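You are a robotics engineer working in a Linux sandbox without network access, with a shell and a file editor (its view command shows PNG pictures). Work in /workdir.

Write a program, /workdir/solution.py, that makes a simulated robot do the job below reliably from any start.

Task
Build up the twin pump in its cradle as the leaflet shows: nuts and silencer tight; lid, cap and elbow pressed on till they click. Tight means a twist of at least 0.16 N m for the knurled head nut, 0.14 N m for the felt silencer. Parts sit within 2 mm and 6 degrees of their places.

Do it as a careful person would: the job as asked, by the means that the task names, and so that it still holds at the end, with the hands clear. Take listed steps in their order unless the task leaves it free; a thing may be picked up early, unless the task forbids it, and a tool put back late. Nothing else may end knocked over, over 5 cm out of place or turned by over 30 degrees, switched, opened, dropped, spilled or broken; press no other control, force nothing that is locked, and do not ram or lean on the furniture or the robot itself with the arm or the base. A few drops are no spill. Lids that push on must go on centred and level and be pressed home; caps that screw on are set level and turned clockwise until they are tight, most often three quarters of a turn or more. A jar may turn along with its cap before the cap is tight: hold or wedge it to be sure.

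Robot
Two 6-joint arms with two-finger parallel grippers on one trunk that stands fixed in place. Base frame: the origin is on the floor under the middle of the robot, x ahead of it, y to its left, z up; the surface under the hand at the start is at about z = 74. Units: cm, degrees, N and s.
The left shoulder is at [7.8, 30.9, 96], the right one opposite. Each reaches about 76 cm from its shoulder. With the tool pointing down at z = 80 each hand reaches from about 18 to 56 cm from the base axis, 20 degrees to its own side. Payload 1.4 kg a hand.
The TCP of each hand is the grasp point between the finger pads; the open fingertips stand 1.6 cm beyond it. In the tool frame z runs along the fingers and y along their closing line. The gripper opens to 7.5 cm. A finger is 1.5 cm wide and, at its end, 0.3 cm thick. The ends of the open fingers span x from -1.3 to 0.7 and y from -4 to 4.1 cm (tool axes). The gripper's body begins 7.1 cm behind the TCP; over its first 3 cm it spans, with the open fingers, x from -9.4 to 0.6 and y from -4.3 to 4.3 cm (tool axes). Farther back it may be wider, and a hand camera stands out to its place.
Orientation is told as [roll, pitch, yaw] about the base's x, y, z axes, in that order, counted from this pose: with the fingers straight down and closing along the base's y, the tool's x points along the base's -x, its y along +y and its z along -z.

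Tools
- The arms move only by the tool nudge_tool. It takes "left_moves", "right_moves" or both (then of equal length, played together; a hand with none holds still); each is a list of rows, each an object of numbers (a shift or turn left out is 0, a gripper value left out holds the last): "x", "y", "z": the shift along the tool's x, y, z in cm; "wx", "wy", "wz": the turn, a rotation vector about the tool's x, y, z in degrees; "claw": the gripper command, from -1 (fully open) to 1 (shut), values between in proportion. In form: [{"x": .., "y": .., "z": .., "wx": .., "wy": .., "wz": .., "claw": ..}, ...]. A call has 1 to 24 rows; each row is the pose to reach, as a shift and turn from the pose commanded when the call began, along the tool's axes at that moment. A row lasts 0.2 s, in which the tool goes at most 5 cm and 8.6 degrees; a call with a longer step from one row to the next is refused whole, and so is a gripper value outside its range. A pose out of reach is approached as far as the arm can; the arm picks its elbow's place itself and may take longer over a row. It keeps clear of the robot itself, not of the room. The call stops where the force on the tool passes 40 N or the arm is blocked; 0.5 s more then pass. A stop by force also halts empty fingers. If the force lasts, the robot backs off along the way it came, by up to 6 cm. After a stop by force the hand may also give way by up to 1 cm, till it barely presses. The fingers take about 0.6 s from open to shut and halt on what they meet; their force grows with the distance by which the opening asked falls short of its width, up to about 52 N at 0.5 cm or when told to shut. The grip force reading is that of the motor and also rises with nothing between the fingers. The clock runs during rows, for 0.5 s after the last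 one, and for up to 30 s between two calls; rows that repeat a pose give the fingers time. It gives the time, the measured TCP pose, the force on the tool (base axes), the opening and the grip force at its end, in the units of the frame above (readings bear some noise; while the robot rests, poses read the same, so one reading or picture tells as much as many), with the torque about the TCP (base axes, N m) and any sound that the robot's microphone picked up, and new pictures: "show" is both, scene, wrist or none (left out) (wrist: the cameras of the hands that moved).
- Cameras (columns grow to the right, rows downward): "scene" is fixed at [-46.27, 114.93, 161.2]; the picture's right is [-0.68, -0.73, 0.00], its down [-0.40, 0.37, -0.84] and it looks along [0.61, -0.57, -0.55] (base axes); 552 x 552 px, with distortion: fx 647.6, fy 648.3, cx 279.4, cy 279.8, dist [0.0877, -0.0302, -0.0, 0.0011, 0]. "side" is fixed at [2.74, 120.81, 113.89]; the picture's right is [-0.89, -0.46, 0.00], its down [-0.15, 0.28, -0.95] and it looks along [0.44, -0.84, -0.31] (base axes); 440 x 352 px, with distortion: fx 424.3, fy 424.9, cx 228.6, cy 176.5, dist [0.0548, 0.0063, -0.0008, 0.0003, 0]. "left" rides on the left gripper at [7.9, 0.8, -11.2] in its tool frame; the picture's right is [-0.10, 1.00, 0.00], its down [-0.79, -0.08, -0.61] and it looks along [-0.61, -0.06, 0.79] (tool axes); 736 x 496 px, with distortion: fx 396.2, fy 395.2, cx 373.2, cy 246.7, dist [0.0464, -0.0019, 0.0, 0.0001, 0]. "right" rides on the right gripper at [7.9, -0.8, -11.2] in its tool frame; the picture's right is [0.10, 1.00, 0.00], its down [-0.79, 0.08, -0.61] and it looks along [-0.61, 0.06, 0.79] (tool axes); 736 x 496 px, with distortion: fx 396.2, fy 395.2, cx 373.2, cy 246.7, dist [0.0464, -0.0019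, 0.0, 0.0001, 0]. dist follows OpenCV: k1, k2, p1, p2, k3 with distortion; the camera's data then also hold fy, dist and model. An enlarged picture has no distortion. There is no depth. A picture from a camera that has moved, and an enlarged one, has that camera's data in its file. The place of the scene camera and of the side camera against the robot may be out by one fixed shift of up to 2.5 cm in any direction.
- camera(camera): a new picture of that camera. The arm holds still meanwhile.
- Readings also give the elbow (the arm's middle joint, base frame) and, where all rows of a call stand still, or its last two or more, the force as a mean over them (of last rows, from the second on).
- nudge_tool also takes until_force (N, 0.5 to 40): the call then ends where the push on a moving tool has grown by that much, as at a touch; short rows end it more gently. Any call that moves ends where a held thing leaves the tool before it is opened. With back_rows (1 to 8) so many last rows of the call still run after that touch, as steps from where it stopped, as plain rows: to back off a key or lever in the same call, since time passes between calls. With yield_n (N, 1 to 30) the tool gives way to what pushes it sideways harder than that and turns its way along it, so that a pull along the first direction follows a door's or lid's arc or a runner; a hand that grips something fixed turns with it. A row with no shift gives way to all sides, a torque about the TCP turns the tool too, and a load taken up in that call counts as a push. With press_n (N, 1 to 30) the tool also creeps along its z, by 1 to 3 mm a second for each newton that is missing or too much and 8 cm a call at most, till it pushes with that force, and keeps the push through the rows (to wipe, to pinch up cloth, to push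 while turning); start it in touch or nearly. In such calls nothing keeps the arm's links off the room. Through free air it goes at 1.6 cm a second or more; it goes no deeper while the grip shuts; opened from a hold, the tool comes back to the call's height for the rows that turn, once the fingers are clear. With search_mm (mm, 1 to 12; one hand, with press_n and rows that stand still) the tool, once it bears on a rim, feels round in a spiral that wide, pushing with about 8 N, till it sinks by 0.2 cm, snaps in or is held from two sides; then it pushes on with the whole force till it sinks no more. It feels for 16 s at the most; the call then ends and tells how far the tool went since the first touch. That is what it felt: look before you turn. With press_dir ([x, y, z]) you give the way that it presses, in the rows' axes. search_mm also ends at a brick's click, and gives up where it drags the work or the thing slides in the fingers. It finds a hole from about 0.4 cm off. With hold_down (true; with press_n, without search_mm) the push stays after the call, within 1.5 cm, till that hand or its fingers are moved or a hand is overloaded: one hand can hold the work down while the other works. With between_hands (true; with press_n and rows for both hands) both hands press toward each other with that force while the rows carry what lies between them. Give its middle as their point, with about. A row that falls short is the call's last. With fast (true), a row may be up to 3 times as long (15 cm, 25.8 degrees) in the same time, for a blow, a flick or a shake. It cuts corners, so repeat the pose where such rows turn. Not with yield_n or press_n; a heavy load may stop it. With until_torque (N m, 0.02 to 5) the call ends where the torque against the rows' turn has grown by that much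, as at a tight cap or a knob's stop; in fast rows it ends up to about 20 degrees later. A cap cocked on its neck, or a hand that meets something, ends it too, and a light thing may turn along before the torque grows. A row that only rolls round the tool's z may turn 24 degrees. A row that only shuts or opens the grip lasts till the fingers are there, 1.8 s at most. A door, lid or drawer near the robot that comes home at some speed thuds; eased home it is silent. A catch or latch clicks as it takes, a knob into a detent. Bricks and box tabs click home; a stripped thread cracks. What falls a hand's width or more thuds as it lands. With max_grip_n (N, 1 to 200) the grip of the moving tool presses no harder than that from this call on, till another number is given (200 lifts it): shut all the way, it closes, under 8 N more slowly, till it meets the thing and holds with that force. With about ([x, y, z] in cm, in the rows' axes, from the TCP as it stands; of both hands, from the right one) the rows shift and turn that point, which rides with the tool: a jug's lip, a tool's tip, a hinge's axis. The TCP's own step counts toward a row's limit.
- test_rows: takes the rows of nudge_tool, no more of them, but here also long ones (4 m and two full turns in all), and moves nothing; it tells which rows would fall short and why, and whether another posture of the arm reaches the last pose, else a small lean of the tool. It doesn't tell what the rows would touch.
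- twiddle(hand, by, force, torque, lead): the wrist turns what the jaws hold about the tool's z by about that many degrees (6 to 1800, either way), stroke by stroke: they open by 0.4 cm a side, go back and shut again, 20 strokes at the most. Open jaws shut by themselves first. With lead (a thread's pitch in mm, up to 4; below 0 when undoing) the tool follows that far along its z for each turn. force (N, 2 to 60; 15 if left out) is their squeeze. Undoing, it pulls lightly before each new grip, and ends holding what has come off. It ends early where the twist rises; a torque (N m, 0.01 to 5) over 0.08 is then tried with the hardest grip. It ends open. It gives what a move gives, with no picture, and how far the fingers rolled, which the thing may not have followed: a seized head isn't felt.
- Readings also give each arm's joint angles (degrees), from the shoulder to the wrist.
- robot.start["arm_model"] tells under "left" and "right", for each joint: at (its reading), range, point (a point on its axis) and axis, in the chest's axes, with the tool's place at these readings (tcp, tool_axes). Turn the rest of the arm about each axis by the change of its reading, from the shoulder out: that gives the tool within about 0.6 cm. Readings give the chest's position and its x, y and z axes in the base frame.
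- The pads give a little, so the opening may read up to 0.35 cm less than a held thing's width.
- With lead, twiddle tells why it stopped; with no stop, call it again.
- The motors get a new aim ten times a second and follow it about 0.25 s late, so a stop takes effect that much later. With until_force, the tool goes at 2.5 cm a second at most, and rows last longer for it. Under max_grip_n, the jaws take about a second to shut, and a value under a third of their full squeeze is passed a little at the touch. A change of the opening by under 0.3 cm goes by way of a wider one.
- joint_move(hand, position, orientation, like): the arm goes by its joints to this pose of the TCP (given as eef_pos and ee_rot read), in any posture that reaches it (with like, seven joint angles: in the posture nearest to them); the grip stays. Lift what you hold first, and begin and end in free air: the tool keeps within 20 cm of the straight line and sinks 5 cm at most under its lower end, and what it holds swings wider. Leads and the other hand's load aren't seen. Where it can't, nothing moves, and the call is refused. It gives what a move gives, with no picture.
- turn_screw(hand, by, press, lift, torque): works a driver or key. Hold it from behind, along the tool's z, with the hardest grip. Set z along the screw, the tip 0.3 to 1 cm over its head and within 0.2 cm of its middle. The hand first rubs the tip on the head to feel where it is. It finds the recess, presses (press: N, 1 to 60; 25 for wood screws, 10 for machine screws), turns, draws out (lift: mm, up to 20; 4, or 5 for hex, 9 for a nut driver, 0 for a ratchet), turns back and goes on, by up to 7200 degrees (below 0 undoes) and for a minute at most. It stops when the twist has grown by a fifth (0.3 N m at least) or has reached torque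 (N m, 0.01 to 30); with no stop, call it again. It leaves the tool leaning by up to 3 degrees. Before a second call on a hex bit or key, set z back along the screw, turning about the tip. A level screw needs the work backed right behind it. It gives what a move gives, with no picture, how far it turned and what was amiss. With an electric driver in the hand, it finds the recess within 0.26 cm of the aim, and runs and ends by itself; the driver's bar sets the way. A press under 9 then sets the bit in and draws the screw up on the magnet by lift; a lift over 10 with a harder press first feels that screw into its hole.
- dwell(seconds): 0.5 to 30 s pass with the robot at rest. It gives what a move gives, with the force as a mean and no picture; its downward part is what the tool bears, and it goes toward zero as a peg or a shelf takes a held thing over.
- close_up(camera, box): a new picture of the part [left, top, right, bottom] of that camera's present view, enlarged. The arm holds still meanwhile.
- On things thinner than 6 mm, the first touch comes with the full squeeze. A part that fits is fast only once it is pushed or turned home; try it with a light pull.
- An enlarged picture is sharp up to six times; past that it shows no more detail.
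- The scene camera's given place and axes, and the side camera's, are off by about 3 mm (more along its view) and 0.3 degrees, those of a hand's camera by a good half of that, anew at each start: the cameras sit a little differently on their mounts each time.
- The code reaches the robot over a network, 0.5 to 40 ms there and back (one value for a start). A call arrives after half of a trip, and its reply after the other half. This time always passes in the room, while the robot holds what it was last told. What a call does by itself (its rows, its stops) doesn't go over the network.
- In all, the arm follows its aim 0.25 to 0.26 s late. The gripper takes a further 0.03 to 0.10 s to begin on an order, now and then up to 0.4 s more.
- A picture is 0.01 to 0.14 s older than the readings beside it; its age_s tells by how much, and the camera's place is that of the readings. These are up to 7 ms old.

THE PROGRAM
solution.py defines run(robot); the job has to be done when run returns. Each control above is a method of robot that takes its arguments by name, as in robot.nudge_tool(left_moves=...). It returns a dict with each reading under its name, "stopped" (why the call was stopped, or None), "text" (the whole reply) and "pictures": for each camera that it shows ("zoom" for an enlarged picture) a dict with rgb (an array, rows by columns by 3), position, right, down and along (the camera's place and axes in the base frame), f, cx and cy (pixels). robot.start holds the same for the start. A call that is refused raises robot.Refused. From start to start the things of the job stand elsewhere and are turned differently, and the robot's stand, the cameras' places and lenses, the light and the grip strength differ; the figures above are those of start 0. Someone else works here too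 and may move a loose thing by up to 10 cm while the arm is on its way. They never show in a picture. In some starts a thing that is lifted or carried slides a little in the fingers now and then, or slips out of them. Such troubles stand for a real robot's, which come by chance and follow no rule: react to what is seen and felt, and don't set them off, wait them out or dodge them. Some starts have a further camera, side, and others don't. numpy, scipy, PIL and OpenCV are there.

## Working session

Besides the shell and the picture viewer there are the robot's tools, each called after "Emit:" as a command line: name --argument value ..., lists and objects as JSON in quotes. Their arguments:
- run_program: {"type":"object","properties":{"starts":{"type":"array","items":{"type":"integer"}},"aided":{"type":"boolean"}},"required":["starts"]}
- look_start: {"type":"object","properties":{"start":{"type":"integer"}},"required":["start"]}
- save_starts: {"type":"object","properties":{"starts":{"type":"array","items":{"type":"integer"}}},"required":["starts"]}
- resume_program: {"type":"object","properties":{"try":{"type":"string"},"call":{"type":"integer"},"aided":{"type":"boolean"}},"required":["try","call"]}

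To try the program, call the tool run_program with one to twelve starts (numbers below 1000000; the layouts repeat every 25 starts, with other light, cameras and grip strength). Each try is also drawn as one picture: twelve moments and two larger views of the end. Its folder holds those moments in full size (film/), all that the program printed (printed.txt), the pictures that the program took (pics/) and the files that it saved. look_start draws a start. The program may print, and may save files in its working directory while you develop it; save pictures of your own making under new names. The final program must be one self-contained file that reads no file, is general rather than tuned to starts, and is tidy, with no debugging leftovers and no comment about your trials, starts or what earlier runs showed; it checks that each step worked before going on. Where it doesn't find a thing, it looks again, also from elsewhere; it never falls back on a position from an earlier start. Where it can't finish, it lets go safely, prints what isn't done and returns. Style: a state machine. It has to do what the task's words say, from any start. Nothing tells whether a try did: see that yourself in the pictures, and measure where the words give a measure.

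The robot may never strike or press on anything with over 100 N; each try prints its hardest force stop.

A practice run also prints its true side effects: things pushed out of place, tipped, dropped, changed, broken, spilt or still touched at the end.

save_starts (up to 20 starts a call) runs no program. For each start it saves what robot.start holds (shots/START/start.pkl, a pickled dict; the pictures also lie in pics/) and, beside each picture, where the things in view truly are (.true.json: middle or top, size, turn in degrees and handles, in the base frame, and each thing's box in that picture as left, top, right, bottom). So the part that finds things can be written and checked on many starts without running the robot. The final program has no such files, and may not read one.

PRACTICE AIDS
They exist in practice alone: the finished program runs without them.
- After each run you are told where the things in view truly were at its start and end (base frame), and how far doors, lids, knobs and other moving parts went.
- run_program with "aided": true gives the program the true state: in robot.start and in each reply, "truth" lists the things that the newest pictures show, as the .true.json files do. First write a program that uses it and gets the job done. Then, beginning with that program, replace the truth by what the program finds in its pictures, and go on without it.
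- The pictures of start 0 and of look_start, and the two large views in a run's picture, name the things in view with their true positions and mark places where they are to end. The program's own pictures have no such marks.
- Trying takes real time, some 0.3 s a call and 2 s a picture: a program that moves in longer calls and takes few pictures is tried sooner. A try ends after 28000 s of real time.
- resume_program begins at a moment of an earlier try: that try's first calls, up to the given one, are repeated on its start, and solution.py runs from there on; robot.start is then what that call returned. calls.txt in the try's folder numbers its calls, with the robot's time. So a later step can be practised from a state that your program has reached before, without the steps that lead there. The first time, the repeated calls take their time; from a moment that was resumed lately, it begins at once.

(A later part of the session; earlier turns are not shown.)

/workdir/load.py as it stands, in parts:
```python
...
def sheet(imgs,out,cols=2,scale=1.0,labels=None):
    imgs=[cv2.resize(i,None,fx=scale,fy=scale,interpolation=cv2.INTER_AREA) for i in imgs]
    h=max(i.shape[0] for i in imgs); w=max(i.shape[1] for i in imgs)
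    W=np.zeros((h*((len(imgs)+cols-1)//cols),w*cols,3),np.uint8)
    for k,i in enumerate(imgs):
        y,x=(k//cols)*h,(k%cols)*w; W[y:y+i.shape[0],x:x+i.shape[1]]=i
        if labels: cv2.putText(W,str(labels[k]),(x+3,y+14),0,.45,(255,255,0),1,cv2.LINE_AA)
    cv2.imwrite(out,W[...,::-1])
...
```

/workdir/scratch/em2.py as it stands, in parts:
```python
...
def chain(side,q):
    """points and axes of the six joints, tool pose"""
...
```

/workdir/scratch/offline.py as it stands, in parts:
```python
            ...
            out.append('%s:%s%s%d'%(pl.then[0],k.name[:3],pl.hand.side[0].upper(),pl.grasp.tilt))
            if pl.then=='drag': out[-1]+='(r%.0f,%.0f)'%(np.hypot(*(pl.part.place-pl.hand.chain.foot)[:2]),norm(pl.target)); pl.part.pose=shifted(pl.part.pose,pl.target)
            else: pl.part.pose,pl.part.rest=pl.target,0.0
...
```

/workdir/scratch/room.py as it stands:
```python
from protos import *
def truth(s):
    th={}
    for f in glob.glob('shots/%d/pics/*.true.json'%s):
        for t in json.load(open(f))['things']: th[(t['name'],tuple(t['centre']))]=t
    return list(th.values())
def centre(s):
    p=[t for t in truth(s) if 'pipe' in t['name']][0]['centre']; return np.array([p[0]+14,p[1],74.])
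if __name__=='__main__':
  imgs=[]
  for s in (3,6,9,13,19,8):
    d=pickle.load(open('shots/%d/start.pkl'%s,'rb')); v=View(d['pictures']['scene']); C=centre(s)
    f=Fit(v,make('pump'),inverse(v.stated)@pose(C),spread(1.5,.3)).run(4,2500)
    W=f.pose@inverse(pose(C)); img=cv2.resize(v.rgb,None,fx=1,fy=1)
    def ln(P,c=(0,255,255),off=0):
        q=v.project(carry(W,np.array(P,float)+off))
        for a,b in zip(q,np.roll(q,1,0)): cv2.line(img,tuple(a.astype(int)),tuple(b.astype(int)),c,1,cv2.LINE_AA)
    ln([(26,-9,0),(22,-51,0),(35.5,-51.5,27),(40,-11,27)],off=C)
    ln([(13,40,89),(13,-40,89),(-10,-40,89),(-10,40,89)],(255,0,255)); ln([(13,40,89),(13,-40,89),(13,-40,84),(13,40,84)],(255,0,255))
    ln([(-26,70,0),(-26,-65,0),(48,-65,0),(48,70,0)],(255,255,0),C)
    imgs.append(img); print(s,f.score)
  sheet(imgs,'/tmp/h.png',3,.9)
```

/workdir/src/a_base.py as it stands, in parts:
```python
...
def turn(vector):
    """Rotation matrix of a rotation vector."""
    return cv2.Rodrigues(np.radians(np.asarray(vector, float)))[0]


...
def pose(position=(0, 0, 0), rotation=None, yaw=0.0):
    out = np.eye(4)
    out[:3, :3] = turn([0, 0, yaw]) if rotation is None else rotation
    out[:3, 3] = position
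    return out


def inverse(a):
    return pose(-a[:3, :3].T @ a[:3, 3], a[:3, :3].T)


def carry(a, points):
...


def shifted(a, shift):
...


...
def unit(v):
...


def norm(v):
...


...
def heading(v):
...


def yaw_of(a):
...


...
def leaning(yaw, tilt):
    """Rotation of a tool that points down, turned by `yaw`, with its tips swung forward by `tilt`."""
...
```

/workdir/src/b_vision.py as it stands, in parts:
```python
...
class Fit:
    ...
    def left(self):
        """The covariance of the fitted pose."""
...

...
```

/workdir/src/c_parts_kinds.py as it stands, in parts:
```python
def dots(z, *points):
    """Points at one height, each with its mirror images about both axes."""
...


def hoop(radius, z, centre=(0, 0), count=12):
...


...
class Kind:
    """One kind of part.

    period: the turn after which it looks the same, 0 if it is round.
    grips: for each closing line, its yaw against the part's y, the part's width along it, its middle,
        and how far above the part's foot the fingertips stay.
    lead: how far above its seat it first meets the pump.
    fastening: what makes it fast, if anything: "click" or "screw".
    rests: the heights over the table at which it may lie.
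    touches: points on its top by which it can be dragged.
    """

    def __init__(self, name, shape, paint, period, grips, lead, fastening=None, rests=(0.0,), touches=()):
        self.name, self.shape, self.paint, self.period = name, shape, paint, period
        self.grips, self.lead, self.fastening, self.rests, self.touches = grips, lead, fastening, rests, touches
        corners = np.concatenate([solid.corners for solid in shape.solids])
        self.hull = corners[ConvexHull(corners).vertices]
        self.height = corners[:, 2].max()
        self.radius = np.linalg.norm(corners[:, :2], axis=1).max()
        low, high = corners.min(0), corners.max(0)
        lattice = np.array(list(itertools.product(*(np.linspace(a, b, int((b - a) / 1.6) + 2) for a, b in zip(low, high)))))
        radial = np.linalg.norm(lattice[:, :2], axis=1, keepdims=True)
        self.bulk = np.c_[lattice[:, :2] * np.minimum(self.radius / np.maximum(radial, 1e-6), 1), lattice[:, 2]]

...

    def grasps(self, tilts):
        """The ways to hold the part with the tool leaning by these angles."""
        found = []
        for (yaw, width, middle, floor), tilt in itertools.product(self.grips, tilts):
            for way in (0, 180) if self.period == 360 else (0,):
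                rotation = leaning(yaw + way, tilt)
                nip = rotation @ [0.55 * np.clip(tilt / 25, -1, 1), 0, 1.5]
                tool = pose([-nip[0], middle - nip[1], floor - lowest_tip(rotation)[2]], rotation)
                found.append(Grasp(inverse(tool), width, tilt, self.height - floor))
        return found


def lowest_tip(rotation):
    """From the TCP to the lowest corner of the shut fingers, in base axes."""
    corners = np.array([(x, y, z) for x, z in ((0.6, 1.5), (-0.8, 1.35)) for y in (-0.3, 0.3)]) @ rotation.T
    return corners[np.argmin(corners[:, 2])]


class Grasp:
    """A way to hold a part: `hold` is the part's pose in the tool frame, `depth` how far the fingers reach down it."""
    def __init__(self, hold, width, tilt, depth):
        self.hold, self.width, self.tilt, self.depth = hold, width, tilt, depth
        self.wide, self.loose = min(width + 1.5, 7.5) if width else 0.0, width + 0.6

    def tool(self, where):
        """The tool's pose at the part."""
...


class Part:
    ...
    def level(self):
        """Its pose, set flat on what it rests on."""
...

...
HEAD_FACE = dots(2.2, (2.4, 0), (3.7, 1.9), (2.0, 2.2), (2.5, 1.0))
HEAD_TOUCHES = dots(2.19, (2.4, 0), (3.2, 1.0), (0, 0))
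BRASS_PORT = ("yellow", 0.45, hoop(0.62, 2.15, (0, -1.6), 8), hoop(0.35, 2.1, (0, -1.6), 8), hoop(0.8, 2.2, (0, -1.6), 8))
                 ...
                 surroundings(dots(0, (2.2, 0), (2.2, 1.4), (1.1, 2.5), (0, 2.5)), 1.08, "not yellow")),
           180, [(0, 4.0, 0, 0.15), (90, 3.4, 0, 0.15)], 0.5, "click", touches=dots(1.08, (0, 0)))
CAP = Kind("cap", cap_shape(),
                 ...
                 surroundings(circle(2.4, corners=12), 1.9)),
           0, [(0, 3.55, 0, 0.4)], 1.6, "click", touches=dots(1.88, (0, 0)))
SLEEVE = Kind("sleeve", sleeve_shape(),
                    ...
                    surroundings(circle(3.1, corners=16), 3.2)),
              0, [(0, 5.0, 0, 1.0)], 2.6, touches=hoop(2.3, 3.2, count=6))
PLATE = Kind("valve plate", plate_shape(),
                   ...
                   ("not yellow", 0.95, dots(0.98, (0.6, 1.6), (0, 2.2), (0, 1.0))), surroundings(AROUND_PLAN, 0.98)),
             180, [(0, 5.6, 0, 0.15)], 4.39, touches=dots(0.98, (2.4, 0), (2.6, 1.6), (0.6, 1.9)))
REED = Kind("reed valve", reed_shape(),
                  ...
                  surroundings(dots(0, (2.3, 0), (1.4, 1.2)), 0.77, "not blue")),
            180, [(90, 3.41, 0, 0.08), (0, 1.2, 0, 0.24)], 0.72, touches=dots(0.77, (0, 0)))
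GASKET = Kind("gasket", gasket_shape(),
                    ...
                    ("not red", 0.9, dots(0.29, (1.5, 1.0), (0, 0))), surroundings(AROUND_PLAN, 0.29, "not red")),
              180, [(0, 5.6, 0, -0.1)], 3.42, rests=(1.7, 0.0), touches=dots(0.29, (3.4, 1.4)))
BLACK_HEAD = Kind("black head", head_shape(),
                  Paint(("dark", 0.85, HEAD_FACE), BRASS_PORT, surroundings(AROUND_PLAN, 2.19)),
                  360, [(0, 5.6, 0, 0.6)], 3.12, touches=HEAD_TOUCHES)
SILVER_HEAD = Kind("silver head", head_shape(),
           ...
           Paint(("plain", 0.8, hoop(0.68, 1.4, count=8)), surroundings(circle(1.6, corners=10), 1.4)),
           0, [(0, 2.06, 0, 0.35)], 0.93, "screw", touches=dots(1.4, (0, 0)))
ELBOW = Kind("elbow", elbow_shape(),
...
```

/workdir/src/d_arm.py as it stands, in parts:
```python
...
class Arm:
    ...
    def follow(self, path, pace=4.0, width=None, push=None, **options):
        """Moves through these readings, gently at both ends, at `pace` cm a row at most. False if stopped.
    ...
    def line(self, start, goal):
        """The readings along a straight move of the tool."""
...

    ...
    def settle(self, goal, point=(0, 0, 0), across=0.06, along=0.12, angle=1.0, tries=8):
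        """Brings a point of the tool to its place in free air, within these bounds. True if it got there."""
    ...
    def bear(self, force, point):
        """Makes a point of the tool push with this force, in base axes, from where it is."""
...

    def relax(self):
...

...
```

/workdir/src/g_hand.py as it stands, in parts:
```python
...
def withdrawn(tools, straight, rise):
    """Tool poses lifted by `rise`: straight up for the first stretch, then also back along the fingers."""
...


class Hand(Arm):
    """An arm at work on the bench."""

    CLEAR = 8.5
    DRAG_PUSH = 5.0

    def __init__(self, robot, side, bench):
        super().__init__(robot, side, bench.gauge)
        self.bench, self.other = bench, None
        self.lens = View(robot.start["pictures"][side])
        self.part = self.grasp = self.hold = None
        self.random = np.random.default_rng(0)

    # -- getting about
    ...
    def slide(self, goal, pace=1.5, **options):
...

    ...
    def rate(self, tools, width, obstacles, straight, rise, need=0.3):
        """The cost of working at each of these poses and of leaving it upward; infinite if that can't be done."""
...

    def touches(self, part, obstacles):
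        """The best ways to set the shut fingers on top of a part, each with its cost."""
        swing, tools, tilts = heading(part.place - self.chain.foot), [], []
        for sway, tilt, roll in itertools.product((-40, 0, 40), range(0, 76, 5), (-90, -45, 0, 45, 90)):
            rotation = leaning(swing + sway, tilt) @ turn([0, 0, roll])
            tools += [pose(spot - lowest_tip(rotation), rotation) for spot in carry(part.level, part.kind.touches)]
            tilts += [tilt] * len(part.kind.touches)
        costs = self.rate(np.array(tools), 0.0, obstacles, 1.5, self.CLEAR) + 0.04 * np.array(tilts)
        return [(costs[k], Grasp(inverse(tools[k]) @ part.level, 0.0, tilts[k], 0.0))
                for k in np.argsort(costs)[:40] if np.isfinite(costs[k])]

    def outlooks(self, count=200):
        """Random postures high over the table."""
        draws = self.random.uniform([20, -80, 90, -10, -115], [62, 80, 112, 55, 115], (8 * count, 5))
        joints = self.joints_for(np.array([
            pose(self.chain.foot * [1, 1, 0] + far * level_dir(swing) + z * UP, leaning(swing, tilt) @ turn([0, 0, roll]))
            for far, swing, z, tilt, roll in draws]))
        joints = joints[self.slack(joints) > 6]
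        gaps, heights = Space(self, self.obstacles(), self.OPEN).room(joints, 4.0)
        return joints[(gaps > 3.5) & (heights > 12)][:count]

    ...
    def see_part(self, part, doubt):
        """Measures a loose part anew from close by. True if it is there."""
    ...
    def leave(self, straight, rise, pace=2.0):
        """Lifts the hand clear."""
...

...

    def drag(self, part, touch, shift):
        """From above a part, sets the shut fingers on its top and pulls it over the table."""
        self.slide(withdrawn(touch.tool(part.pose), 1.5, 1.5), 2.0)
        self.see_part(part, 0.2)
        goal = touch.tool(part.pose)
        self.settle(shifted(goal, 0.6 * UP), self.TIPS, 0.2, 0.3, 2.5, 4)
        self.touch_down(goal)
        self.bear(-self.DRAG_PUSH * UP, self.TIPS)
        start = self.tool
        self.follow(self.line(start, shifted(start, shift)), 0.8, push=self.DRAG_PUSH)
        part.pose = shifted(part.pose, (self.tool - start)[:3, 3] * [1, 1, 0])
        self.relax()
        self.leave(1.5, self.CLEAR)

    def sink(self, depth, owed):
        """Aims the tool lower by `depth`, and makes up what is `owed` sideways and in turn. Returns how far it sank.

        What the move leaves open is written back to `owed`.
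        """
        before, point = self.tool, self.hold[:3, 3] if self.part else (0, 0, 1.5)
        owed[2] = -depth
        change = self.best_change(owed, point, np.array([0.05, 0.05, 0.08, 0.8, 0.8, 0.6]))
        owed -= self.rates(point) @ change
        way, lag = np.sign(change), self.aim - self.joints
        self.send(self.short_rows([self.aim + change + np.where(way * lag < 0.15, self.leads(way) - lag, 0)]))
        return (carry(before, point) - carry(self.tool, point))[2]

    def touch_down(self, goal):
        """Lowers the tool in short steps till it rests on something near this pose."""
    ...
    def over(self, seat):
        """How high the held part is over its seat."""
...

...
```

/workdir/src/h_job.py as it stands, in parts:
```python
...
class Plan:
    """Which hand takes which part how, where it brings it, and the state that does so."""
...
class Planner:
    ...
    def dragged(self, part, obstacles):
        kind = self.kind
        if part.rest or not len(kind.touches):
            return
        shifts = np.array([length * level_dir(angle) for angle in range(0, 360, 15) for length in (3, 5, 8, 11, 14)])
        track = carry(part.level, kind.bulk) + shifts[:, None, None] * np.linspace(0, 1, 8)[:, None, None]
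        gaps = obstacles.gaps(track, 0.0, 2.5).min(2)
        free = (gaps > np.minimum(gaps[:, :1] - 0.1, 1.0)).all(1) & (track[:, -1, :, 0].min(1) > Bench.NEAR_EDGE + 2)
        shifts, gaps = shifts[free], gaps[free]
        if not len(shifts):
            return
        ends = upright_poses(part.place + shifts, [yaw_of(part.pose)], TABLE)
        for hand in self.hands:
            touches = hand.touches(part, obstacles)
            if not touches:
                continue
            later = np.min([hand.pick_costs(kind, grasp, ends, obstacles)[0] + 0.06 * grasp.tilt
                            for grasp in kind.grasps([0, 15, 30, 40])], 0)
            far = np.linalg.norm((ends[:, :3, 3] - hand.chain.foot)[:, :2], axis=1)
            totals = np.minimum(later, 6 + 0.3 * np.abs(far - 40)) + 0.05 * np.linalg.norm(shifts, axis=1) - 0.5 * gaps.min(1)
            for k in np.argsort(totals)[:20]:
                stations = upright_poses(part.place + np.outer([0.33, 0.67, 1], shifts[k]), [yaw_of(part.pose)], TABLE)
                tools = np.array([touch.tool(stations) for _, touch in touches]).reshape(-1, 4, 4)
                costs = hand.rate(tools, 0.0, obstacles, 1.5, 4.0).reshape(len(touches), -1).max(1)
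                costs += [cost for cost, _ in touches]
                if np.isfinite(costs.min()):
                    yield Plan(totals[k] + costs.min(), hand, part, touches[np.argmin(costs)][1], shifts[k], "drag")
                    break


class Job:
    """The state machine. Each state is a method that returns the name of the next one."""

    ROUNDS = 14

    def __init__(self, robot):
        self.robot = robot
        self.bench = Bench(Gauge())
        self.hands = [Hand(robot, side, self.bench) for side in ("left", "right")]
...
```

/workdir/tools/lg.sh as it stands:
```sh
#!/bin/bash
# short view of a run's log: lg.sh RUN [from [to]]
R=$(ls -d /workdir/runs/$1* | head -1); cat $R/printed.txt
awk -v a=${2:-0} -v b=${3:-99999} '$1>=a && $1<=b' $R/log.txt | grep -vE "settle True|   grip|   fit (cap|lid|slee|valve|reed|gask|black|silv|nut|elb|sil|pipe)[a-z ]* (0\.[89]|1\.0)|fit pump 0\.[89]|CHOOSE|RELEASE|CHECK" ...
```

```bash
cd /workdir && for s in 3 8 13 20; do echo == $s; tools/lg.sh 020_start$s\$ 2>/dev/null; R=runs/020_start$s; cat $R/printed.txt; awk '/CHOOSE|->/ {f=1} f' $R/log.txt | grep -vE "settle True|scan|fit other|fit pump" | sed -E 's/ +/ /g; s/^ ?([0-9]+) [0-9.]+ /\1 /' | cut -c1-170 | tail -42; done
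```

```text
== 3
fitted 0 pump [43.36 20.77 74.27]
4 grip 2.60 -> 2.64 0.00
6 grip 7.50 -> 7.49 0.10
11 grip 2.60 -> 2.58 0.00
13 grip 7.50 -> 7.49 0.10
14 FIND_PUMP capacitor cpu 1
14 CALIBRATE capacitor cpu 2
27 SURVEY capacitor cpu 8
63 left black head at [73.9 56.9] tilt 50 cost 4.3 -> drag [-12.1 7. ] 43.00 [ -3.81 1.47 3.64 -27.48 131.43 -34.27]
65 fit black head 0.97 181 [ 0.07 0.24 -0.39 0.53 0.52 0.21]
67 fit black head 0.95 181 [-0.35 0.02 -0.78 0.43 1.08 -0.13]
71 sink 0.40 -0.31 [71.86 56.04 77.66] [0.5 1.5 0.6] 0
72 bear [-0. -0. -5.] [71.85 56.05 77.08] [-8.6 -3.8 5.7] 0
74 bear [0. 0. 0.] [60.02 61.62 74.96] [ 7.7 5.2 -1.9] 0
76 fit black head 0.10 197 [-0.25 -3.8 0.27 0.05 -0.57 -2.56]
83 DRAGGED black head [-12.12 7. 0. ] [-12.04 5.58 -0.1 ] -0.09 choose False
83 left valve plate at [65.7 19.2] tilt 15 cost 2.3 -> drag [0. 8.] 8.86 [ -2.5 2.2 2.51 -98.78 138.78 -18.27]
85 fit valve plate 0.97 224 [ 0.54 -0.53 0.36 0.09 -0.4 -0.61]
87 fit valve plate 0.97 217 [ 0.03 0.07 0.1 -0.08 0.01 -0.08]
90 sink 0.21 0.06 [63.75 20.54 75.37] [-3. -0.2 1. ] 0
91 sink 0.17 0.20 [63.7 20.51 75.17] [10.3 -1. 0.8] 0
92 sink 0.15 0.04 [63.69 20.49 75.13] [-2.1 1.2 1.5] 0
93 sink 0.15 -0.01 [63.7 20.49 75.14] [-1.7 1.6 2.6] 0
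94 bear [-0. -0. -5.] [63.63 20.51 75.09] [ 3.4 -0.3 4.6] 0
96 bear [0. 0. 0.] [62.82 27.53 74.32] [13.8 1.7 0.8] 0
98 fit valve plate 0.26 224 [-1.11 -0.9 0.03 0.07 -0.01 -0.93]
100 DRAGGED valve plate [0. 8. 0.] [-0.79 7.06 -0. ] -0.08 choose False
== 8
fitted 0 pump [ 43.62 -28.57  74.29]
4 grip 2.60 -> 2.60 0.00
6 grip 7.50 -> 7.51 0.10
11 grip 2.60 -> 2.64 0.10
13 grip 7.50 -> 7.50 0.00
14 FIND_PUMP capacitor cpu 1
14 CALIBRATE capacitor cpu 2
29 SURVEY capacitor cpu 7
69 left black head at [73.5 -8.2] tilt 60 cost 16.1 -> drag [-9.9 9.9] 116.59 [ 4.49 1.14 3.2 -64.03 -120.15 69.37]
72 fit black head 0.95 193 [ 0.43 -0.01 -0.44 0.25 -0.3 0.21]
74 fit black head 0.92 142 [ 0.01 -0.01 -0.01 0.03 -0.06 -0.16]
77 sink 0.18 0.28 [71.51 -4.88 76.49] [ 3.1 -2. 0.4] 0
78 sink 0.15 0.05 [71.49 -4.87 76.44] [-5.5 2. 2.1] 0
79 sink 0.15 0.02 [71.58 -4.85 76.42] [-10.5 4.9 6. ] 0
80 sink 0.15 -0.03 [71.63 -4.86 76.45] [ 4.3 -2.7 1.3] 0
81 bear [-0. -0. -5.] [71.49 -5.09 76.25] [-7.1 2.7 6.3] 0
83 bear [0. 0. 0.] [61.11 4.84 74.07] [-5.5 1.4 3.6] 0
85 fit black head 0.07 201 [-0.18 0.25 0.14 -0.17 0.29 -0.42]
89 DRAGGED black head [-9.9 9.9 0. ] [-10.45 9.91 0.01] -0.16 choose False
== 13
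fitted 0 pump [42.55 21.26 74.29]
29 SURVEY capacitor cpu 7
60 left black head at [62.9 51.9] tilt 25 cost 1.0 -> drag [-6.9 -4. ] 86.80 [ -2.96 1.21 3.8 85.73 132.62 -19.01]
63 fit black head 0.96 228 [-0.15 0.3 0.21 -0.26 -0.01 -0.07]
65 fit black head 0.93 219 [ 0.12 -0.01 0.01 -0.19 0.14 -0.19]
67 sink 0.33 0.44 [61.85 49.17 76.56] [9.1 3.2 1.7] 0
68 sink 0.15 -0.27 [61.91 49.1 76.83] [-8.8 -3.8 0.3] 0
69 bear [-0. -0. -5.] [61.75 48.95 76.38] [-11.6 -4.3 4.3] 0
71 bear [0. 0. 0.] [57.02 46.43 74.73] [-5.4 -1.4 0.8] 0
73 fit black head 0.32 225 [ 2.48 -2.79 0.08 -0.04 -0.13 -1.81]
75 DRAGGED black head [-6.93 -4. 0. ] [-4.87 -2.49 -0.01] -0.22 choose False
75 left nut at [72.9 59.7] tilt 60 cost 6.0 -> drag [-14. 0.] -0.00 [ -0.81 -0.59 2.7 22.85 122.7 40.77]
77 fit nut 0.89 93 [-0.71 -0.52 -0.35 -0.2 0.5 0.03]
79 fit nut 0.95 116 [ 0.21 0.18 -0.03 -0.03 0.13 0.02]
83 sink 0.39 0.46 [73.09 59.35 76.15] [ 9.5 3.9 -1.2] 0
84 sink 0.15 0.36 [72.98 59.43 75.79] [-8.9 -3.7 3.1] 0
85 sink 0.15 -0.05 [72.99 59.43 75.84] [ 3.9 1. -1.1] 0
86 sink 0.15 0.03 [72.98 59.42 75.81] [0.8 0. 1.7] 0
87 bear [-0. -0. -5.] [73.21 59.43 75.59] [15. 4.4 1.1] 0
89 bear [0. 0. 0.] [59.97 58.26 74.82] [-1.2 -1.4 1.2] 0
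91 fit nut 0.67 23 [ 2.49 -3.62 0.12 -0.14 -0.13 -0.03]
93 DRAGGED nut [-14. 0. 0.] [-13.25 -0.99 0.02] 0.00 choose False
93 left reed valve at [56.5 24.7] tilt 0 cost -0.3 -> drag [0. 3.] 96.26 [ 0.65 0.17 2.27 19.2 178.97 0. ]
95 fit reed valve 0.88 137 [-0.04 0.18 -0.02 -0.27 0.12 0.61]
97 fit reed valve 0.96 104 [-0.11 -0.13 0.03 -0.14 0.08 -0.2 ]
99 sink 0.40 0.48 [55.97 25.2 74.99] [8.4 0.5 0.9] 0
100 sink 0.15 0.05 [55.93 25.19 74.95] [-0.9 -0.3 0.9] 0
101 sink 0.15 0.04 [55.92 25.18 74.9 ] [ 9.1 0.2 -0.5] 0
102 sink 0.15 0.05 [55.86 25.17 74.85] [2.3 0.8 1.7] 0
103 bear [-0. -0. -5.] [55.89 25.25 74.75] [14.4 0.9 4.2] 0
105 bear [0. 0. 0.] [55.8 26.48 74.82] [7.4 0.2 1. ] 0
107 fit reed valve 0.85 138 [-0.88 -0.09 0.03 -0.28 0.11 -0.88]
107 DRAGGED reed valve [0. 3. 0.] [0.07 0.63 0.01] -1.03 choose True
107 left reed valve at [56.3 25.3] tilt 0 cost -0.3 -> drag [0. 3.] 95.87 [ 0.65 0.18 2.27 17.58 179.14 0. ]
109 fit reed valve 0.90 137 [-0.18 0.19 -0.02 -0.25 0.06 -0.26]
111 fit reed valve 0.96 105 [-0.13 -0.17 0. -0.1 0.05 0.02]
116 sink 0.21 0.34 [55.37 25.49 74.78] [-3.9 -0.3 1.9] 0
117 sink 0.15 -0.03 [55.39 25.51 74.81] [2.1 0.7 1.4] 0
118 sink 0.15 0.00 [55.39 25.51 74.81] [ 2.1 -0.1 1.3] 0
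119 bear [-0. -0. -5.] [55.42 25.51 74.71] [4.4 0.7 5.5] 0
121 bear [0. 0. 0.] [54.81 28.11 73.97] [ 1.1 -0.1 0.7] 0
123 fit reed valve 0.97 137 [-2.43 -0.35 0.02 -0.07 0.06 2.19]
123 DRAGGED reed valve [0. 3. 0.] [0.12 0.23 0.01] 2.24 choose True
== 20
take: the fingers missed the capacitor
Not done: capacitor, lid, cap, sleeve, sleeve, valve plate, valve plate, reed valve, reed valve, gasket, gasket, black head, silver head, nut, nut, nut, nut, elbow, silencer, pipe
fitted 0 pump [42.56 21.03 74.29]
4 grip 2.60 -> 2.65 0.00
6 grip 7.50 -> 7.48 0.10
11 grip 2.60 -> 2.61 0.00
13 grip 7.50 -> 7.52 0.00
14 FIND_PUMP capacitor cpu 1
14 CALIBRATE capacitor cpu 2
27 SURVEY capacitor cpu 7
53 CHOOSE capacitor cpu 33
53 APPROACH capacitor left capacitor at [22.1 29.9] tilt 0 cost 0.4 -> seat cpu 33
57 fit capacitor 0.95 218 [ 0.23 -0.13 -0.01 -0.3 -0.34 -0.03]
57 TAKE capacitor cpu 34
59 fit capacitor 0.96 218 [-0.03 0.01 0.01 0. -0.07 0.01]
64 settle False [ 0.03 0.26 -7.95 0.72 0.02 -0.3 ]
67 settle False [ 0.03 0.26 -8.25 0.72 0.02 -0.3 ]
68 grip 3.50 -> 3.45 0.10
69 grip 0.00 -> 0.00 45.20
70 grip 4.50 -> 4.51 0.10
71 RECOVER capacitor cpu 34
71 GIVE_UP capacitor cpu 34
```

```bash
cd /workdir && awk '/^#5[5-9] |^#60 /,/left_elbow/' runs/020_start20/texts.txt | cut -c1-400 | grep -vE "torque|finger_force|width"; echo; grep -n -B12 -A8 -i "stop" runs/020_start13/texts.txt | cut -c1-300 | grep -vE "right_|chest|torque|width|finger"| head -40; grep -n "#" runs/020_start13/texts.txt | sed -n 50,62p
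```

```text
#55 nudge_tool {'right_moves': 1}
time_s: 132.1
left_eef_pos: [22.21, 52.26, 101.98]
left_ee_rot: [0.4, -5.8, 48.8]
left_wrist_force: [-2.9, -3.3, -1.6]
left_joint angles: [-53.3, 5.6, 0.0, 88.9, 79.7, 89.9, -4.5]
left_elbow: [8.55, 33.5, 122.19]
#56 nudge_tool {'left_moves': 9}
time_s: 134.6
left_eef_pos: [22.6, 29.47, 87.71]
left_ee_rot: [-1.2, -0.6, -0.6]
left_wrist_force: [6.1, -0.2, -0.1]
left_joint angles: [0.6, -9.4, 0.0, 137.2, 51.7, 88.8, 0.0]
left_elbow: [3.82, 30.24, 121.9]
#58 nudge_tool {'left_moves': 4}
time_s: 135.8
left_eef_pos: [22.52, 29.49, 87.38]
left_ee_rot: [-1.0, -0.7, -0.7]
left_wrist_force: [-1.9, 0.7, 1.5]
left_joint angles: [0.7, -9.3, 0.0, 137.9, 50.7, 89.0, 0.0]
left_elbow: [3.82, 30.24, 121.9]
#60 nudge_tool {'left_moves': 9}
time_s: 136.9
left_eef_pos: [22.51, 29.49, 87.38]
left_ee_rot: [-1.0, -0.7, -0.7]
left_wrist_force: [-0.3, 0.4, 1.4]
left_joint angles: [0.7, -9.4, 0.0, 137.9, 50.7, 89.0, 0.0]
left_elbow: [3.82, 30.24, 121.9]

940-left_elbow: [28.81, 37.43, 110.42]
949-left joints allow a turn about the tool's z of: [120.0, -120.0]
952:stops so far: 1, the hardest at 40 N
953:stopped in row 10 (left hand): the force on the tool passed its limit at 40 N (the readings are from after the stop); the commanded pose is now the measured one
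954-#71 nudge_tool {'left_moves': 2}
955-time_s: 150.3
956-left_eef_pos: [57.26, 46.39, 76.64]
957-left_ee_rot: [-0.1, -26.2, 18.8]
958-left_wrist_force: [-5.4, -1.4, 0.8]
--
963-left_elbow: [28.81, 37.43, 110.42]
972-left joints allow a turn about the tool's z of: [120.0, -120.0]
975:stops so far: 1, the hardest at 40 N
976-#72 nudge_tool {'left_moves': 6}
977-time_s: 152.1
978-left_eef_pos: [56.04, 45.51, 84.77]
979-left_ee_rot: [-0.3, -25.5, 19.0]
980-left_wrist_force: [7.5, 3.2, -3.7]
--
985-left_elbow: [26.36, 36.39, 113.86]
994-left joints allow a turn about the tool's z of: [120.0, -120.0]
997:stops so far: 1, the hardest at 40 N
998-#74 nudge_tool {'left_moves': 15}
999-time_s: 157.9
1000-left_eef_pos: [59.39, 50.07, 106.31]
1001-left_ee_rot: [43.8, 4.4, -75.4]
1002-left_wrist_force: [-2.1, -1.4, -1.8]
--
1007-left_elbow: [20.62, 34.04, 118.86]
1016-left joints allow a turn about the tool's z of: [20.0, -220.0]
1019:stops so far: 1, the hardest at 40 N
1020-#76 nudge_tool {'left_moves': 9}
1021-time_s: 162.1
1022-left_eef_pos: [69.1, 57.42, 87.5]
1023-left_ee_rot: [55.9, -38.4, -45.1]
1024-left_wrist_force: [-8.2, -4.8, 3.1]
--
1029-left_elbow: [29.27, 38.6, 109.25]
1038-left joints allow a turn about the tool's z of: [70.0, -160.0]
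1041:stops so far: 1, the hardest at 40 N
1042:#78 nudge_tool {'left_moves': 6}
1064:#80 nudge_tool {'left_moves': 1}
1086:#81 nudge_tool {'left_moves': 1}
1108:#82 nudge_tool {'left_moves': 1}
1130:#83 nudge_tool {'left_moves': 1}
1152:#84 nudge_tool {'left_moves': 1}
1174:#85 nudge_tool {'left_moves': 1}
1196:#86 nudge_tool {'left_moves': 1}
1218:#87 nudge_tool {'left_moves': 2}
1240:#88 nudge_tool {'left_moves': 19}
1262:#89 nudge_tool {'left_moves': 2}
1284:#90 nudge_tool {'left_moves': 6}
1306:#92 nudge_tool {'left_moves': 15}
```

```bash
cd /workdir && ls runs/020_start3/pics/*left.png | tail -4; ./py tools/mont.py /tmp/m.png 2 0.8 $(ls runs/020_start3/pics/*_left.png | awk -F/ '{n=substr($4,1,3)+0; if(n>=58&&n<=63)print}')
```

```text
runs/020_start3/pics/099_left.png
runs/020_start3/pics/101_left.png
runs/020_start3/pics/105_left.png
runs/020_start3/pics/124_left.png
```

View /tmp/m.png

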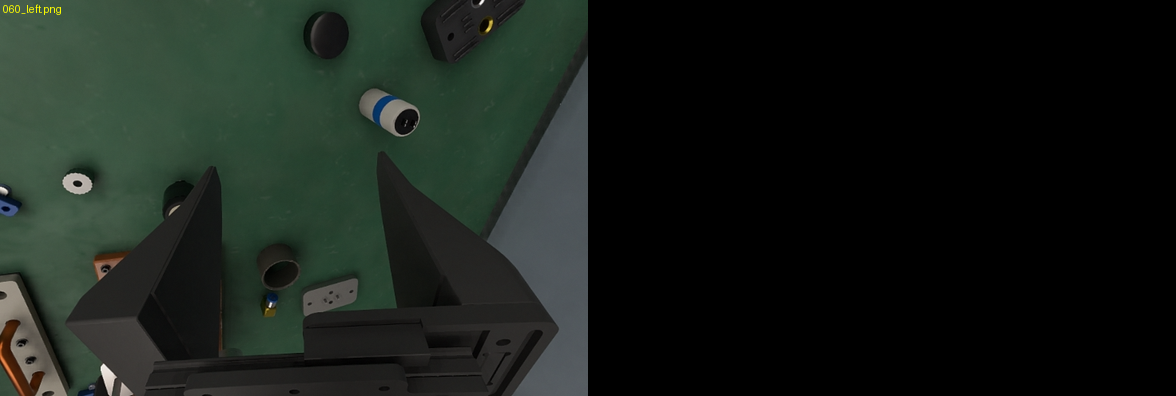

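```bash
cd /workdir && awk '/^#58 /,/^#60 /' runs/020_start20/texts.txt | grep -vE "^right|chest" | cut -c1-600; ./py - <<'E'
from load import *
imgs=[]
for f in sorted(glob.glob('runs/020_start3/pics/*left.json')):
    j=json.load(open(f))
    if j['along'][2]>-0.6: imgs.append(cv2.imread(f[:-5]+'.png')[::-1,::-1,::-1].copy()); print(f,j['along'])
sheet(imgs,'/tmp/m.png',2,0.8)
d=pickle.load(open('shots/0/start.pkl','rb')); print(d.keys()); print(d['arm_model']['left'])
E
```

```text
#58 nudge_tool {'left_moves': 4}
time_s: 135.8
left_eef_pos: [22.52, 29.49, 87.38]
left_ee_rot: [-1.0, -0.7, -0.7]
left_wrist_force: [-1.9, 0.7, 1.5]
left_ft_torque: [-0.08, 0.05, -0.05]
left_width: 4.48
left_finger_force: 0.2
left_joint angles: [0.7, -9.3, 0.0, 137.9, 50.7, 89.0, 0.0]
left_elbow: [3.82, 30.24, 121.9]
left hand out of reach, approached as far as the arm can: row 1 (row 1: the arm would meet the robot's body; short by 0.8 cm and 1.0 degrees)
left joints allow a turn about the tool's z of: [130.0, -130.0]
#60 nudge_tool {'left_moves': 9}
runs/020_start3/pics/019_left.json [0.8163, 0.0892, -0.5708]
runs/020_start3/pics/021_left.json [0.6158, -0.6447, -0.4527]
runs/020_start3/pics/077_left.json [0.938, -0.0505, 0.3432]
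runs/020_start3/pics/079_left.json [0.5719, -0.0586, 0.8183]
runs/020_start3/pics/124_left.json [0.7152, 0.463, -0.5234]
dict_keys(['stopped', 'text', 'time_s', 'left_eef_pos', 'left_ee_rot', 'left_wrist_force', 'left_ft_torque', 'left_width', 'left_finger_force', 'left_joint angles', 'left_elbow', 'right_eef_pos', 'right_ee_rot', 'right_wrist_force', 'right_ft_torque', 'right_width', 'right_finger_force', 'right_joint angles', 'right_elbow', 'chest position', 'chest axes', 'pictures', 'arm_model'])
{'at': [-25.66, 4.69, 0.0, 92.46, 84.26, 90.47, -25.38], 'range': [[-148.0, 173.0], [-88.0, 118.0], [0.0, 0.0], [2.0, 175.0], [-88.0, 88.0], [2.0, 178.0], [-118.0, 118.0]], 'point': [[6.0, 30.0, -4.09], [7.8, 30.86, 0.0], [7.8, 30.86, 0.0], [9.75, 31.8, 26.31], [32.33, 42.65, 29.22], [35.73, 44.28, 21.72], [32.08, 42.56, 18.29]], 'axis': [[0.0, 0.0, -1.0], [-0.4331, 0.9014, 0.0], [0.0, 0.0, 0.0], [-0.4331, 0.9014, 0.0], [-0.4331, 0.9014, 0.0], [0.9011, 0.4329, -0.0246], [0.0257, 0.0033, 0.9997]], 'slides': [False, False, False, False, False, False, False], 'tcp': [27.34, 42.5, 5.31], 'tool_axes': [[-0.9997, -0.0048, 0.0257], [-0.0048, 1.0, -0.0032], [-0.0257, -0.0033, -0.9997]]}
```

View /tmp/m.png

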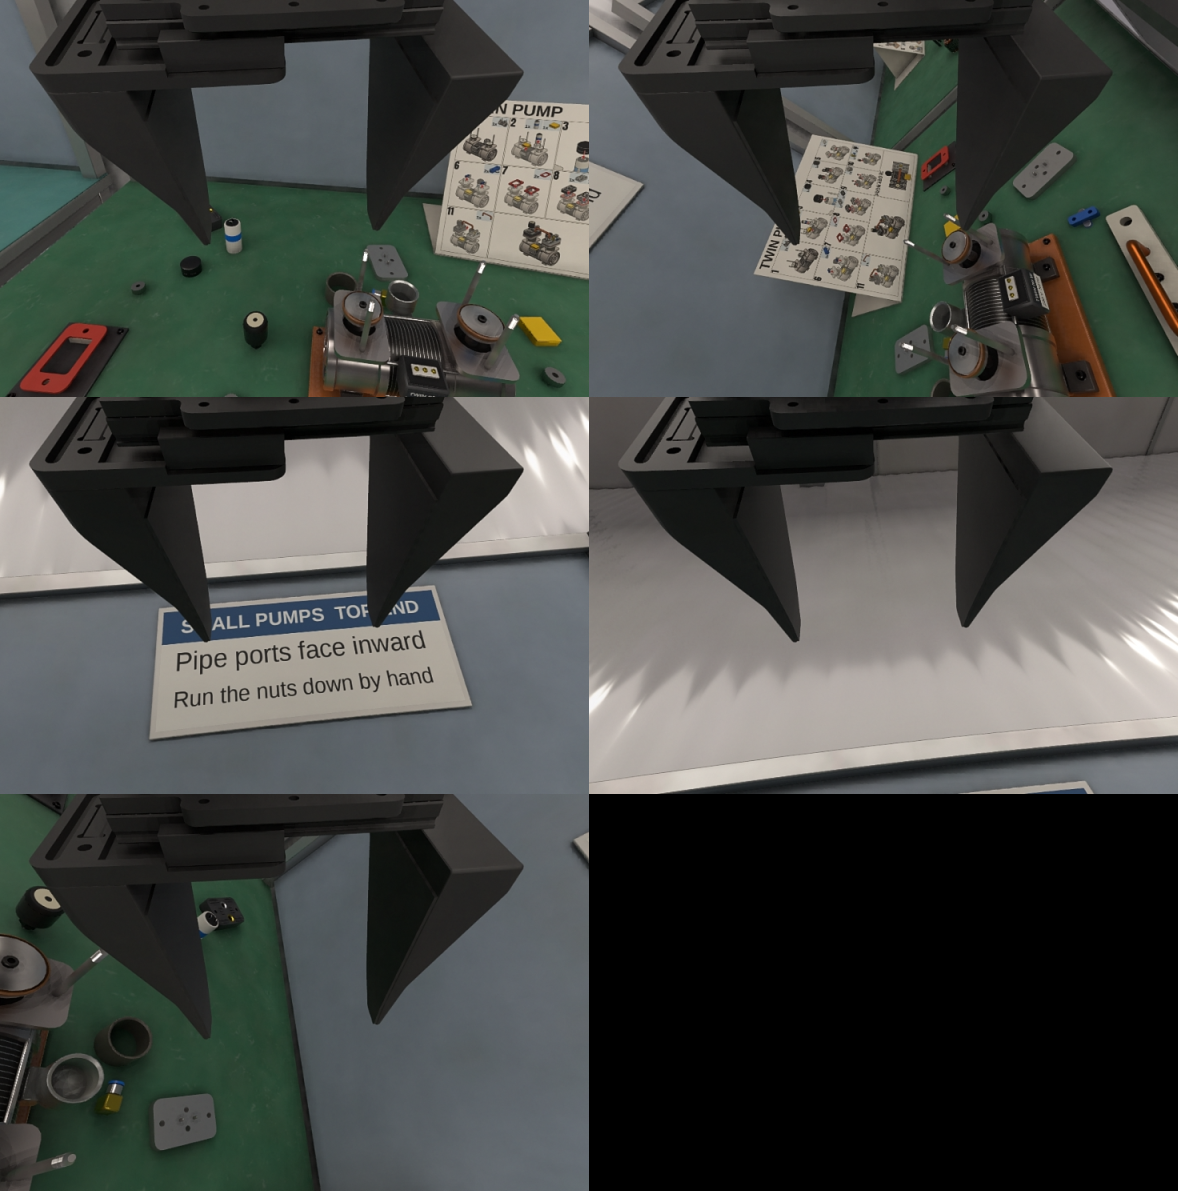

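```bash
cd /workdir
./py - <<'E'
import re
def sub(f,a,b,cnt=1):
    s=open(f).read(); assert a in s,(f,a); open(f,'w').write(s.replace(a,b,cnt))
f='src/c_parts_kinds.py'
s=open(f).read()
s=s.replace("    touches: points on its top by which it can be dragged.\n","    rim: the height of the edge behind which a finger can rake it in; None if it would fall over.\n    holes: the middles of holes in its top that take a fingertip's corner.\n")
s=s.replace("rests=(0.0,), touches=()):","rests=(0.0,), rim=None, holes=()):")
s=s.replace("self.grips, self.lead, self.fastening, self.rests, self.touches = grips, lead, fastening, rests, touches","self.grips, self.lead, self.fastening, self.rests = grips, lead, fastening, rests\n        self.rim, self.holes = rim, holes")
s=s.replace("touches=dots(1.08, (0, 0))","rim=1.08").replace("touches=dots(1.88, (0, 0))","rim=1.88").replace("touches=hoop(2.3, 3.2, count=6)","rim=3.2, holes=[(0, 0, 3.2)]")
s=s.replace("touches=dots(0.98, (2.4, 0), (2.6, 1.6), (0.6, 1.9))","rim=0.98").replace("touches=dots(0.77, (0, 0))","rim=0.77").replace("touches=dots(0.29, (3.4, 1.4))","rim=0.29")
s=s.replace("touches=HEAD_TOUCHES","rim=2.19, holes=PORTS").replace("touches=dots(1.4, (0, 0))","rim=1.4")
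s=s.replace("HEAD_TOUCHES = dots(2.19, (2.4, 0), (3.2, 1.0), (0, 0))","PORTS = [(0, -1.6, 2.19), (0, 1.2, 2.19)]")
s=s.replace('''def lowest_tip(rotation):
    """From the TCP to the lowest corner of the shut fingers, in base axes."""
    corners = np.array([(x, y, z) for x, z in ((0.6, 1.5), (-0.8, 1.35)) for y in (-0.3, 0.3)]) @ rotation.T
    return corners[np.argmin(corners[:, 2])]
''','''def tip_corners(rotations, width=0.0):
    """From the TCP to the outer corners of the fingers' ends, in base axes."""
    corners = np.array([(x, y * (width / 2 + 0.3), z) for x, z in ((0.6, 1.5), (-0.8, 1.35)) for y in (-1, 1)])
    return corners @ np.swapaxes(rotations, -1, -2)
''').replace("floor - lowest_tip(rotation)[2]","floor - tip_corners(rotation)[:, 2].min()")
s=s.replace("min(width + 1.5, 7.5) if width else 0.0, width + 0.6","min(width + 1.5, 7.5) if depth else width, width + 0.6")
s=s.replace('''    def grasps(self, tilts):''','''    def extent(self, direction):
        """How far the part's outline lies from its middle in a level direction of its own frame."""
        planes = ConvexHull(self.hull[:, :2]).equations
        rates = planes[:, :2] @ direction[:2]
        return (-planes[rates > 1e-6, 2] / rates[rates > 1e-6]).min()

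    def grasps(self, tilts):''')
open(f,'w').write(s)
f='src/g_hand.py'
s=open(f).read()
a=s.index("    def touches(self"); b=s.index("    def outlooks(self")
s=s[:a]+'''    def hook(self, part, shift, obstacles):
        """The best way to set the fingertips behind an edge of a part to rake it along, and its cost."""
        kind, ahead = part.kind, unit(shift)
        rotations = turn([0, 0, heading(part.place - self.chain.foot)]) @ self.RAKES
        corners, fingers = tip_corners(rotations, self.RAKE_WIDTH), rotations[:, :, 2]
        lows = np.exp((corners[..., 2].min(1, keepdims=True) - corners[..., 2]) / 0.15)
        tips = (corners * lows[..., None]).sum(1) / lows.sum(1, keepdims=True)
        tilts = np.degrees(np.arccos(-fingers[:, 2]))
        slopes = 90 - tilts - 9 * np.abs(rotations[:, 2, 1])
        costs = 0.02 * tilts + 0.15 * np.maximum(35 - slopes, 0) + 0.003 * (1 + unit(fingers * [1, 1, 0]) @ ahead) * tilts ** 2
        behind = kind.extent(-ahead @ part.level[:3, :3]) + 0.55 + ((corners - tips[:, None]) @ ahead).max(1)
        dips = np.minimum(0.55 * np.tan(np.radians(slopes.clip(5, 60))), kind.rim - 0.1)
        places = [part.level[:3, 3] - behind[:, None] * ahead + (kind.rim - dips[:, None]) * UP - tips]
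        totals = [costs]
        for hole in kind.holes:
            places.append(carry(part.level, hole) - 0.15 * ahead - 0.3 * UP - tips)
            tipping = max(carry(pose(yaw=yaw_of(part.pose)), hole) @ ahead + kind.rim - kind.extent(ahead @ part.level[:3, :3]), 0)
            totals.append(np.where(lows.sum(1) < 1.1, costs + 1.5 + tipping, np.inf))
        tools = np.tile(np.eye(4), (len(places) * len(rotations), 1, 1))
        tools[:, :3, :3], tools[:, :3, 3] = np.tile(rotations, (len(places), 1, 1)), np.concatenate(places)
        totals = np.concatenate(totals)
        for share, rise in ((0, self.CLEAR), (1, self.CLEAR), (0.5, 1.0)):
            alive = np.flatnonzero(totals < 12)
            if not len(alive):
                return np.inf, None
            moved = tools[alive]
            moved[:, :3, 3] += share * shift
            totals[alive] += self.rate(moved, self.RAKE_WIDTH, obstacles, 1.5, rise, 0.6) / 3
        best = np.argmin(totals)
        return totals[best], Grasp(inverse(tools[best]) @ part.level, self.RAKE_WIDTH, round(tilts[best % len(tilts)]), 0.0)

'''+s[b:]
s=s.replace("    DRAG_PUSH = 5.0\n",'''    RAKE_WIDTH, RAKE_PUSH = 0.8, 3.0
    RAKES = np.array([leaning(sway, tilt) @ turn([0, 0, roll]) for sway in (-45, -15, 0, 15, 45)
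                      for tilt in (-20, 0, 15, 30, 40, 45, 50, 55, 60, 65, 70) for roll in (-90, -65, -40, 0, 40, 65, 90)])
''')
a=s.index("    def drag(self"); b=s.index("    def sink(self")
s=s[:a]+'''    def drag(self, part, hook, shift):
        """From above a part, sets the fingertips behind one of its edges and rakes it over the table."""
        self.slide(withdrawn(hook.tool(part.pose), 1.5, 2.0), 2.0)
        self.see_part(part, 0.2)
        goal = hook.tool(part.pose)
        self.settle(shifted(goal, 1.2 * UP), self.TIPS, 0.12, 0.3, 2.5, 5)
        self.touch_down(goal)
        self.bear(-self.RAKE_PUSH * UP, self.TIPS)
        start = self.tool
        self.follow(self.line(start, shifted(start, shift)), 0.8, push=self.RAKE_PUSH)
        part.pose = shifted(part.pose, ((self.tool - start)[:3, 3] - 0.4 * unit(shift)) * [1, 1, 0])
        self.relax()
        self.leave(1.5, self.CLEAR)

'''+s[b:]
open(f,'w').write(s)
f='src/h_job.py'
s=open(f).read()
s=s.replace("if part.rest or not len(kind.touches):","if part.rest or kind.rim is None:").replace("for length in (3, 5, 8, 11, 14)])","for length in (3, 5, 7, 10)])")
a=s.index("            touches = hand.touches("); b=s.index("            later = np.min(")
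s=s[:a]+'''            if norm((part.place - hand.chain.foot)[:2]) > 78:
                continue
'''+s[b:]
a=s.index("            for k in np.argsort(totals)[:20]:"); b=s.index("class Job:")
s=s[:a]+'''            best = np.inf
            for k in np.argsort(totals)[:40]:
                if totals[k] + 1.5 > best:
                    break
                cost, hook = hand.hook(part, shifts[k], obstacles)
                if totals[k] + cost < best:
                    best = totals[k] + cost
                    yield Plan(best, hand, part, hook, shifts[k], "drag")


'''+s[b:]
open(f,'w').write(s)
E
sed -i "s/'(r%.0f,%.0f)'%(np.hypot(\*(pl.part.place-pl.hand.chain.foot)\[:2\]),norm(pl.target))/'(r%.0f,%.0f,%s c%.0f)'%(np.hypot(*(pl.part.place-pl.hand.chain.foot)[:2]),norm(pl.target),'hole' if k.holes and norm((inverse(pl.grasp.hold)@[0,0,1.5,1])[:2])<2.5 else 'rim',pl.cost)/" scratch/offline.py
(./py scratch/offline.py 0 3 5 6 8 9 11 13 > /tmp/o1.txt 2>&1 & ./py scratch/offline.py 14 15 16 17 18 19 21 23 24 > /tmp/o2.txt 2>&1; wait); cat /tmp/o1.txt /tmp/o2.txt | sed -E 's/ s:[a-zA-Z]+-?[0-9]+//g'
```

```text
0 [38. 26.] d:nutL45(r70,10,rim c3) 14s/3
3 [43. 21.] d:valL15(r60,3,rim c3) d:blaL55(r73,10,hole c6) 23s/3
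5 [43. 31.] d:blaL50(r69,10,rim c3) 32s/6
6 [43. 21.] d:blaL60(r74,10,hole c6) 23s/3
8 [ 43. -29.] d:blaR45(r71,10,hole c14) d:blaR30(r61,10,rim c1) 30s/8
9 [43. 21.] d:valL30(r62,10,rim c1) d:blaL30(r60,10,rim c1) 34s/6
11 [43. 26.] d:valL40(r64,10,rim c13) d:valL30(r58,7,rim c1) 26s/5
13 [43. 21.] d:reeL15(r29,10,rim c4) d:blaL30(r61,10,rim c1) d:nutL60(r74,10,rim c5) 30s/5
14 [38. 26.] d:blaL55(r68,10,rim c12) d:blaL30(r58,10,rim c0) 23s/6
15 [43. 21.] d:blaL55(r68,10,rim c12) d:blaL30(r58,7,rim c0) 21s/2
16 [38. 26.] d:valL0(r29,5,rim c-1) d:blaL50(r72,10,hole c15) d:blaL45(r62,10,rim c1) 28s/6
17 [ 43. -29.] d:nutR50(r71,7,rim c3) 19s/3
18 [38. 26.] d:valL15(r55,5,rim c-0) d:blaL50(r73,7,hole c17) d:blaL45(r67,3,rim c15) d:blaL40(r65,3,rim c15) d:blaL40(r65,7,rim c12) d:blaL40(r58,10,rim c10) FAIL:black head(11,34 r52 yaw-89) d:nutL50(r63,10,rim c5) 52s/14
19 [43. 21.] d:valL40(r60,10,rim c0) d:valL40(r65,7,rim c3) d:blaL45(r64,7,rim c3) 28s/4
21 [43. 21.] d:blaL55(r67,10,rim c2) 25s/4
23 [43. 21.] d:blaL45(r69,10,hole c5) d:silL15(r53,10,rim c0) 19s/4
24 [43. 26.] d:valL20(r25,3,rim c-0) d:blaL55(r73,10,hole c16) 27s/9
```

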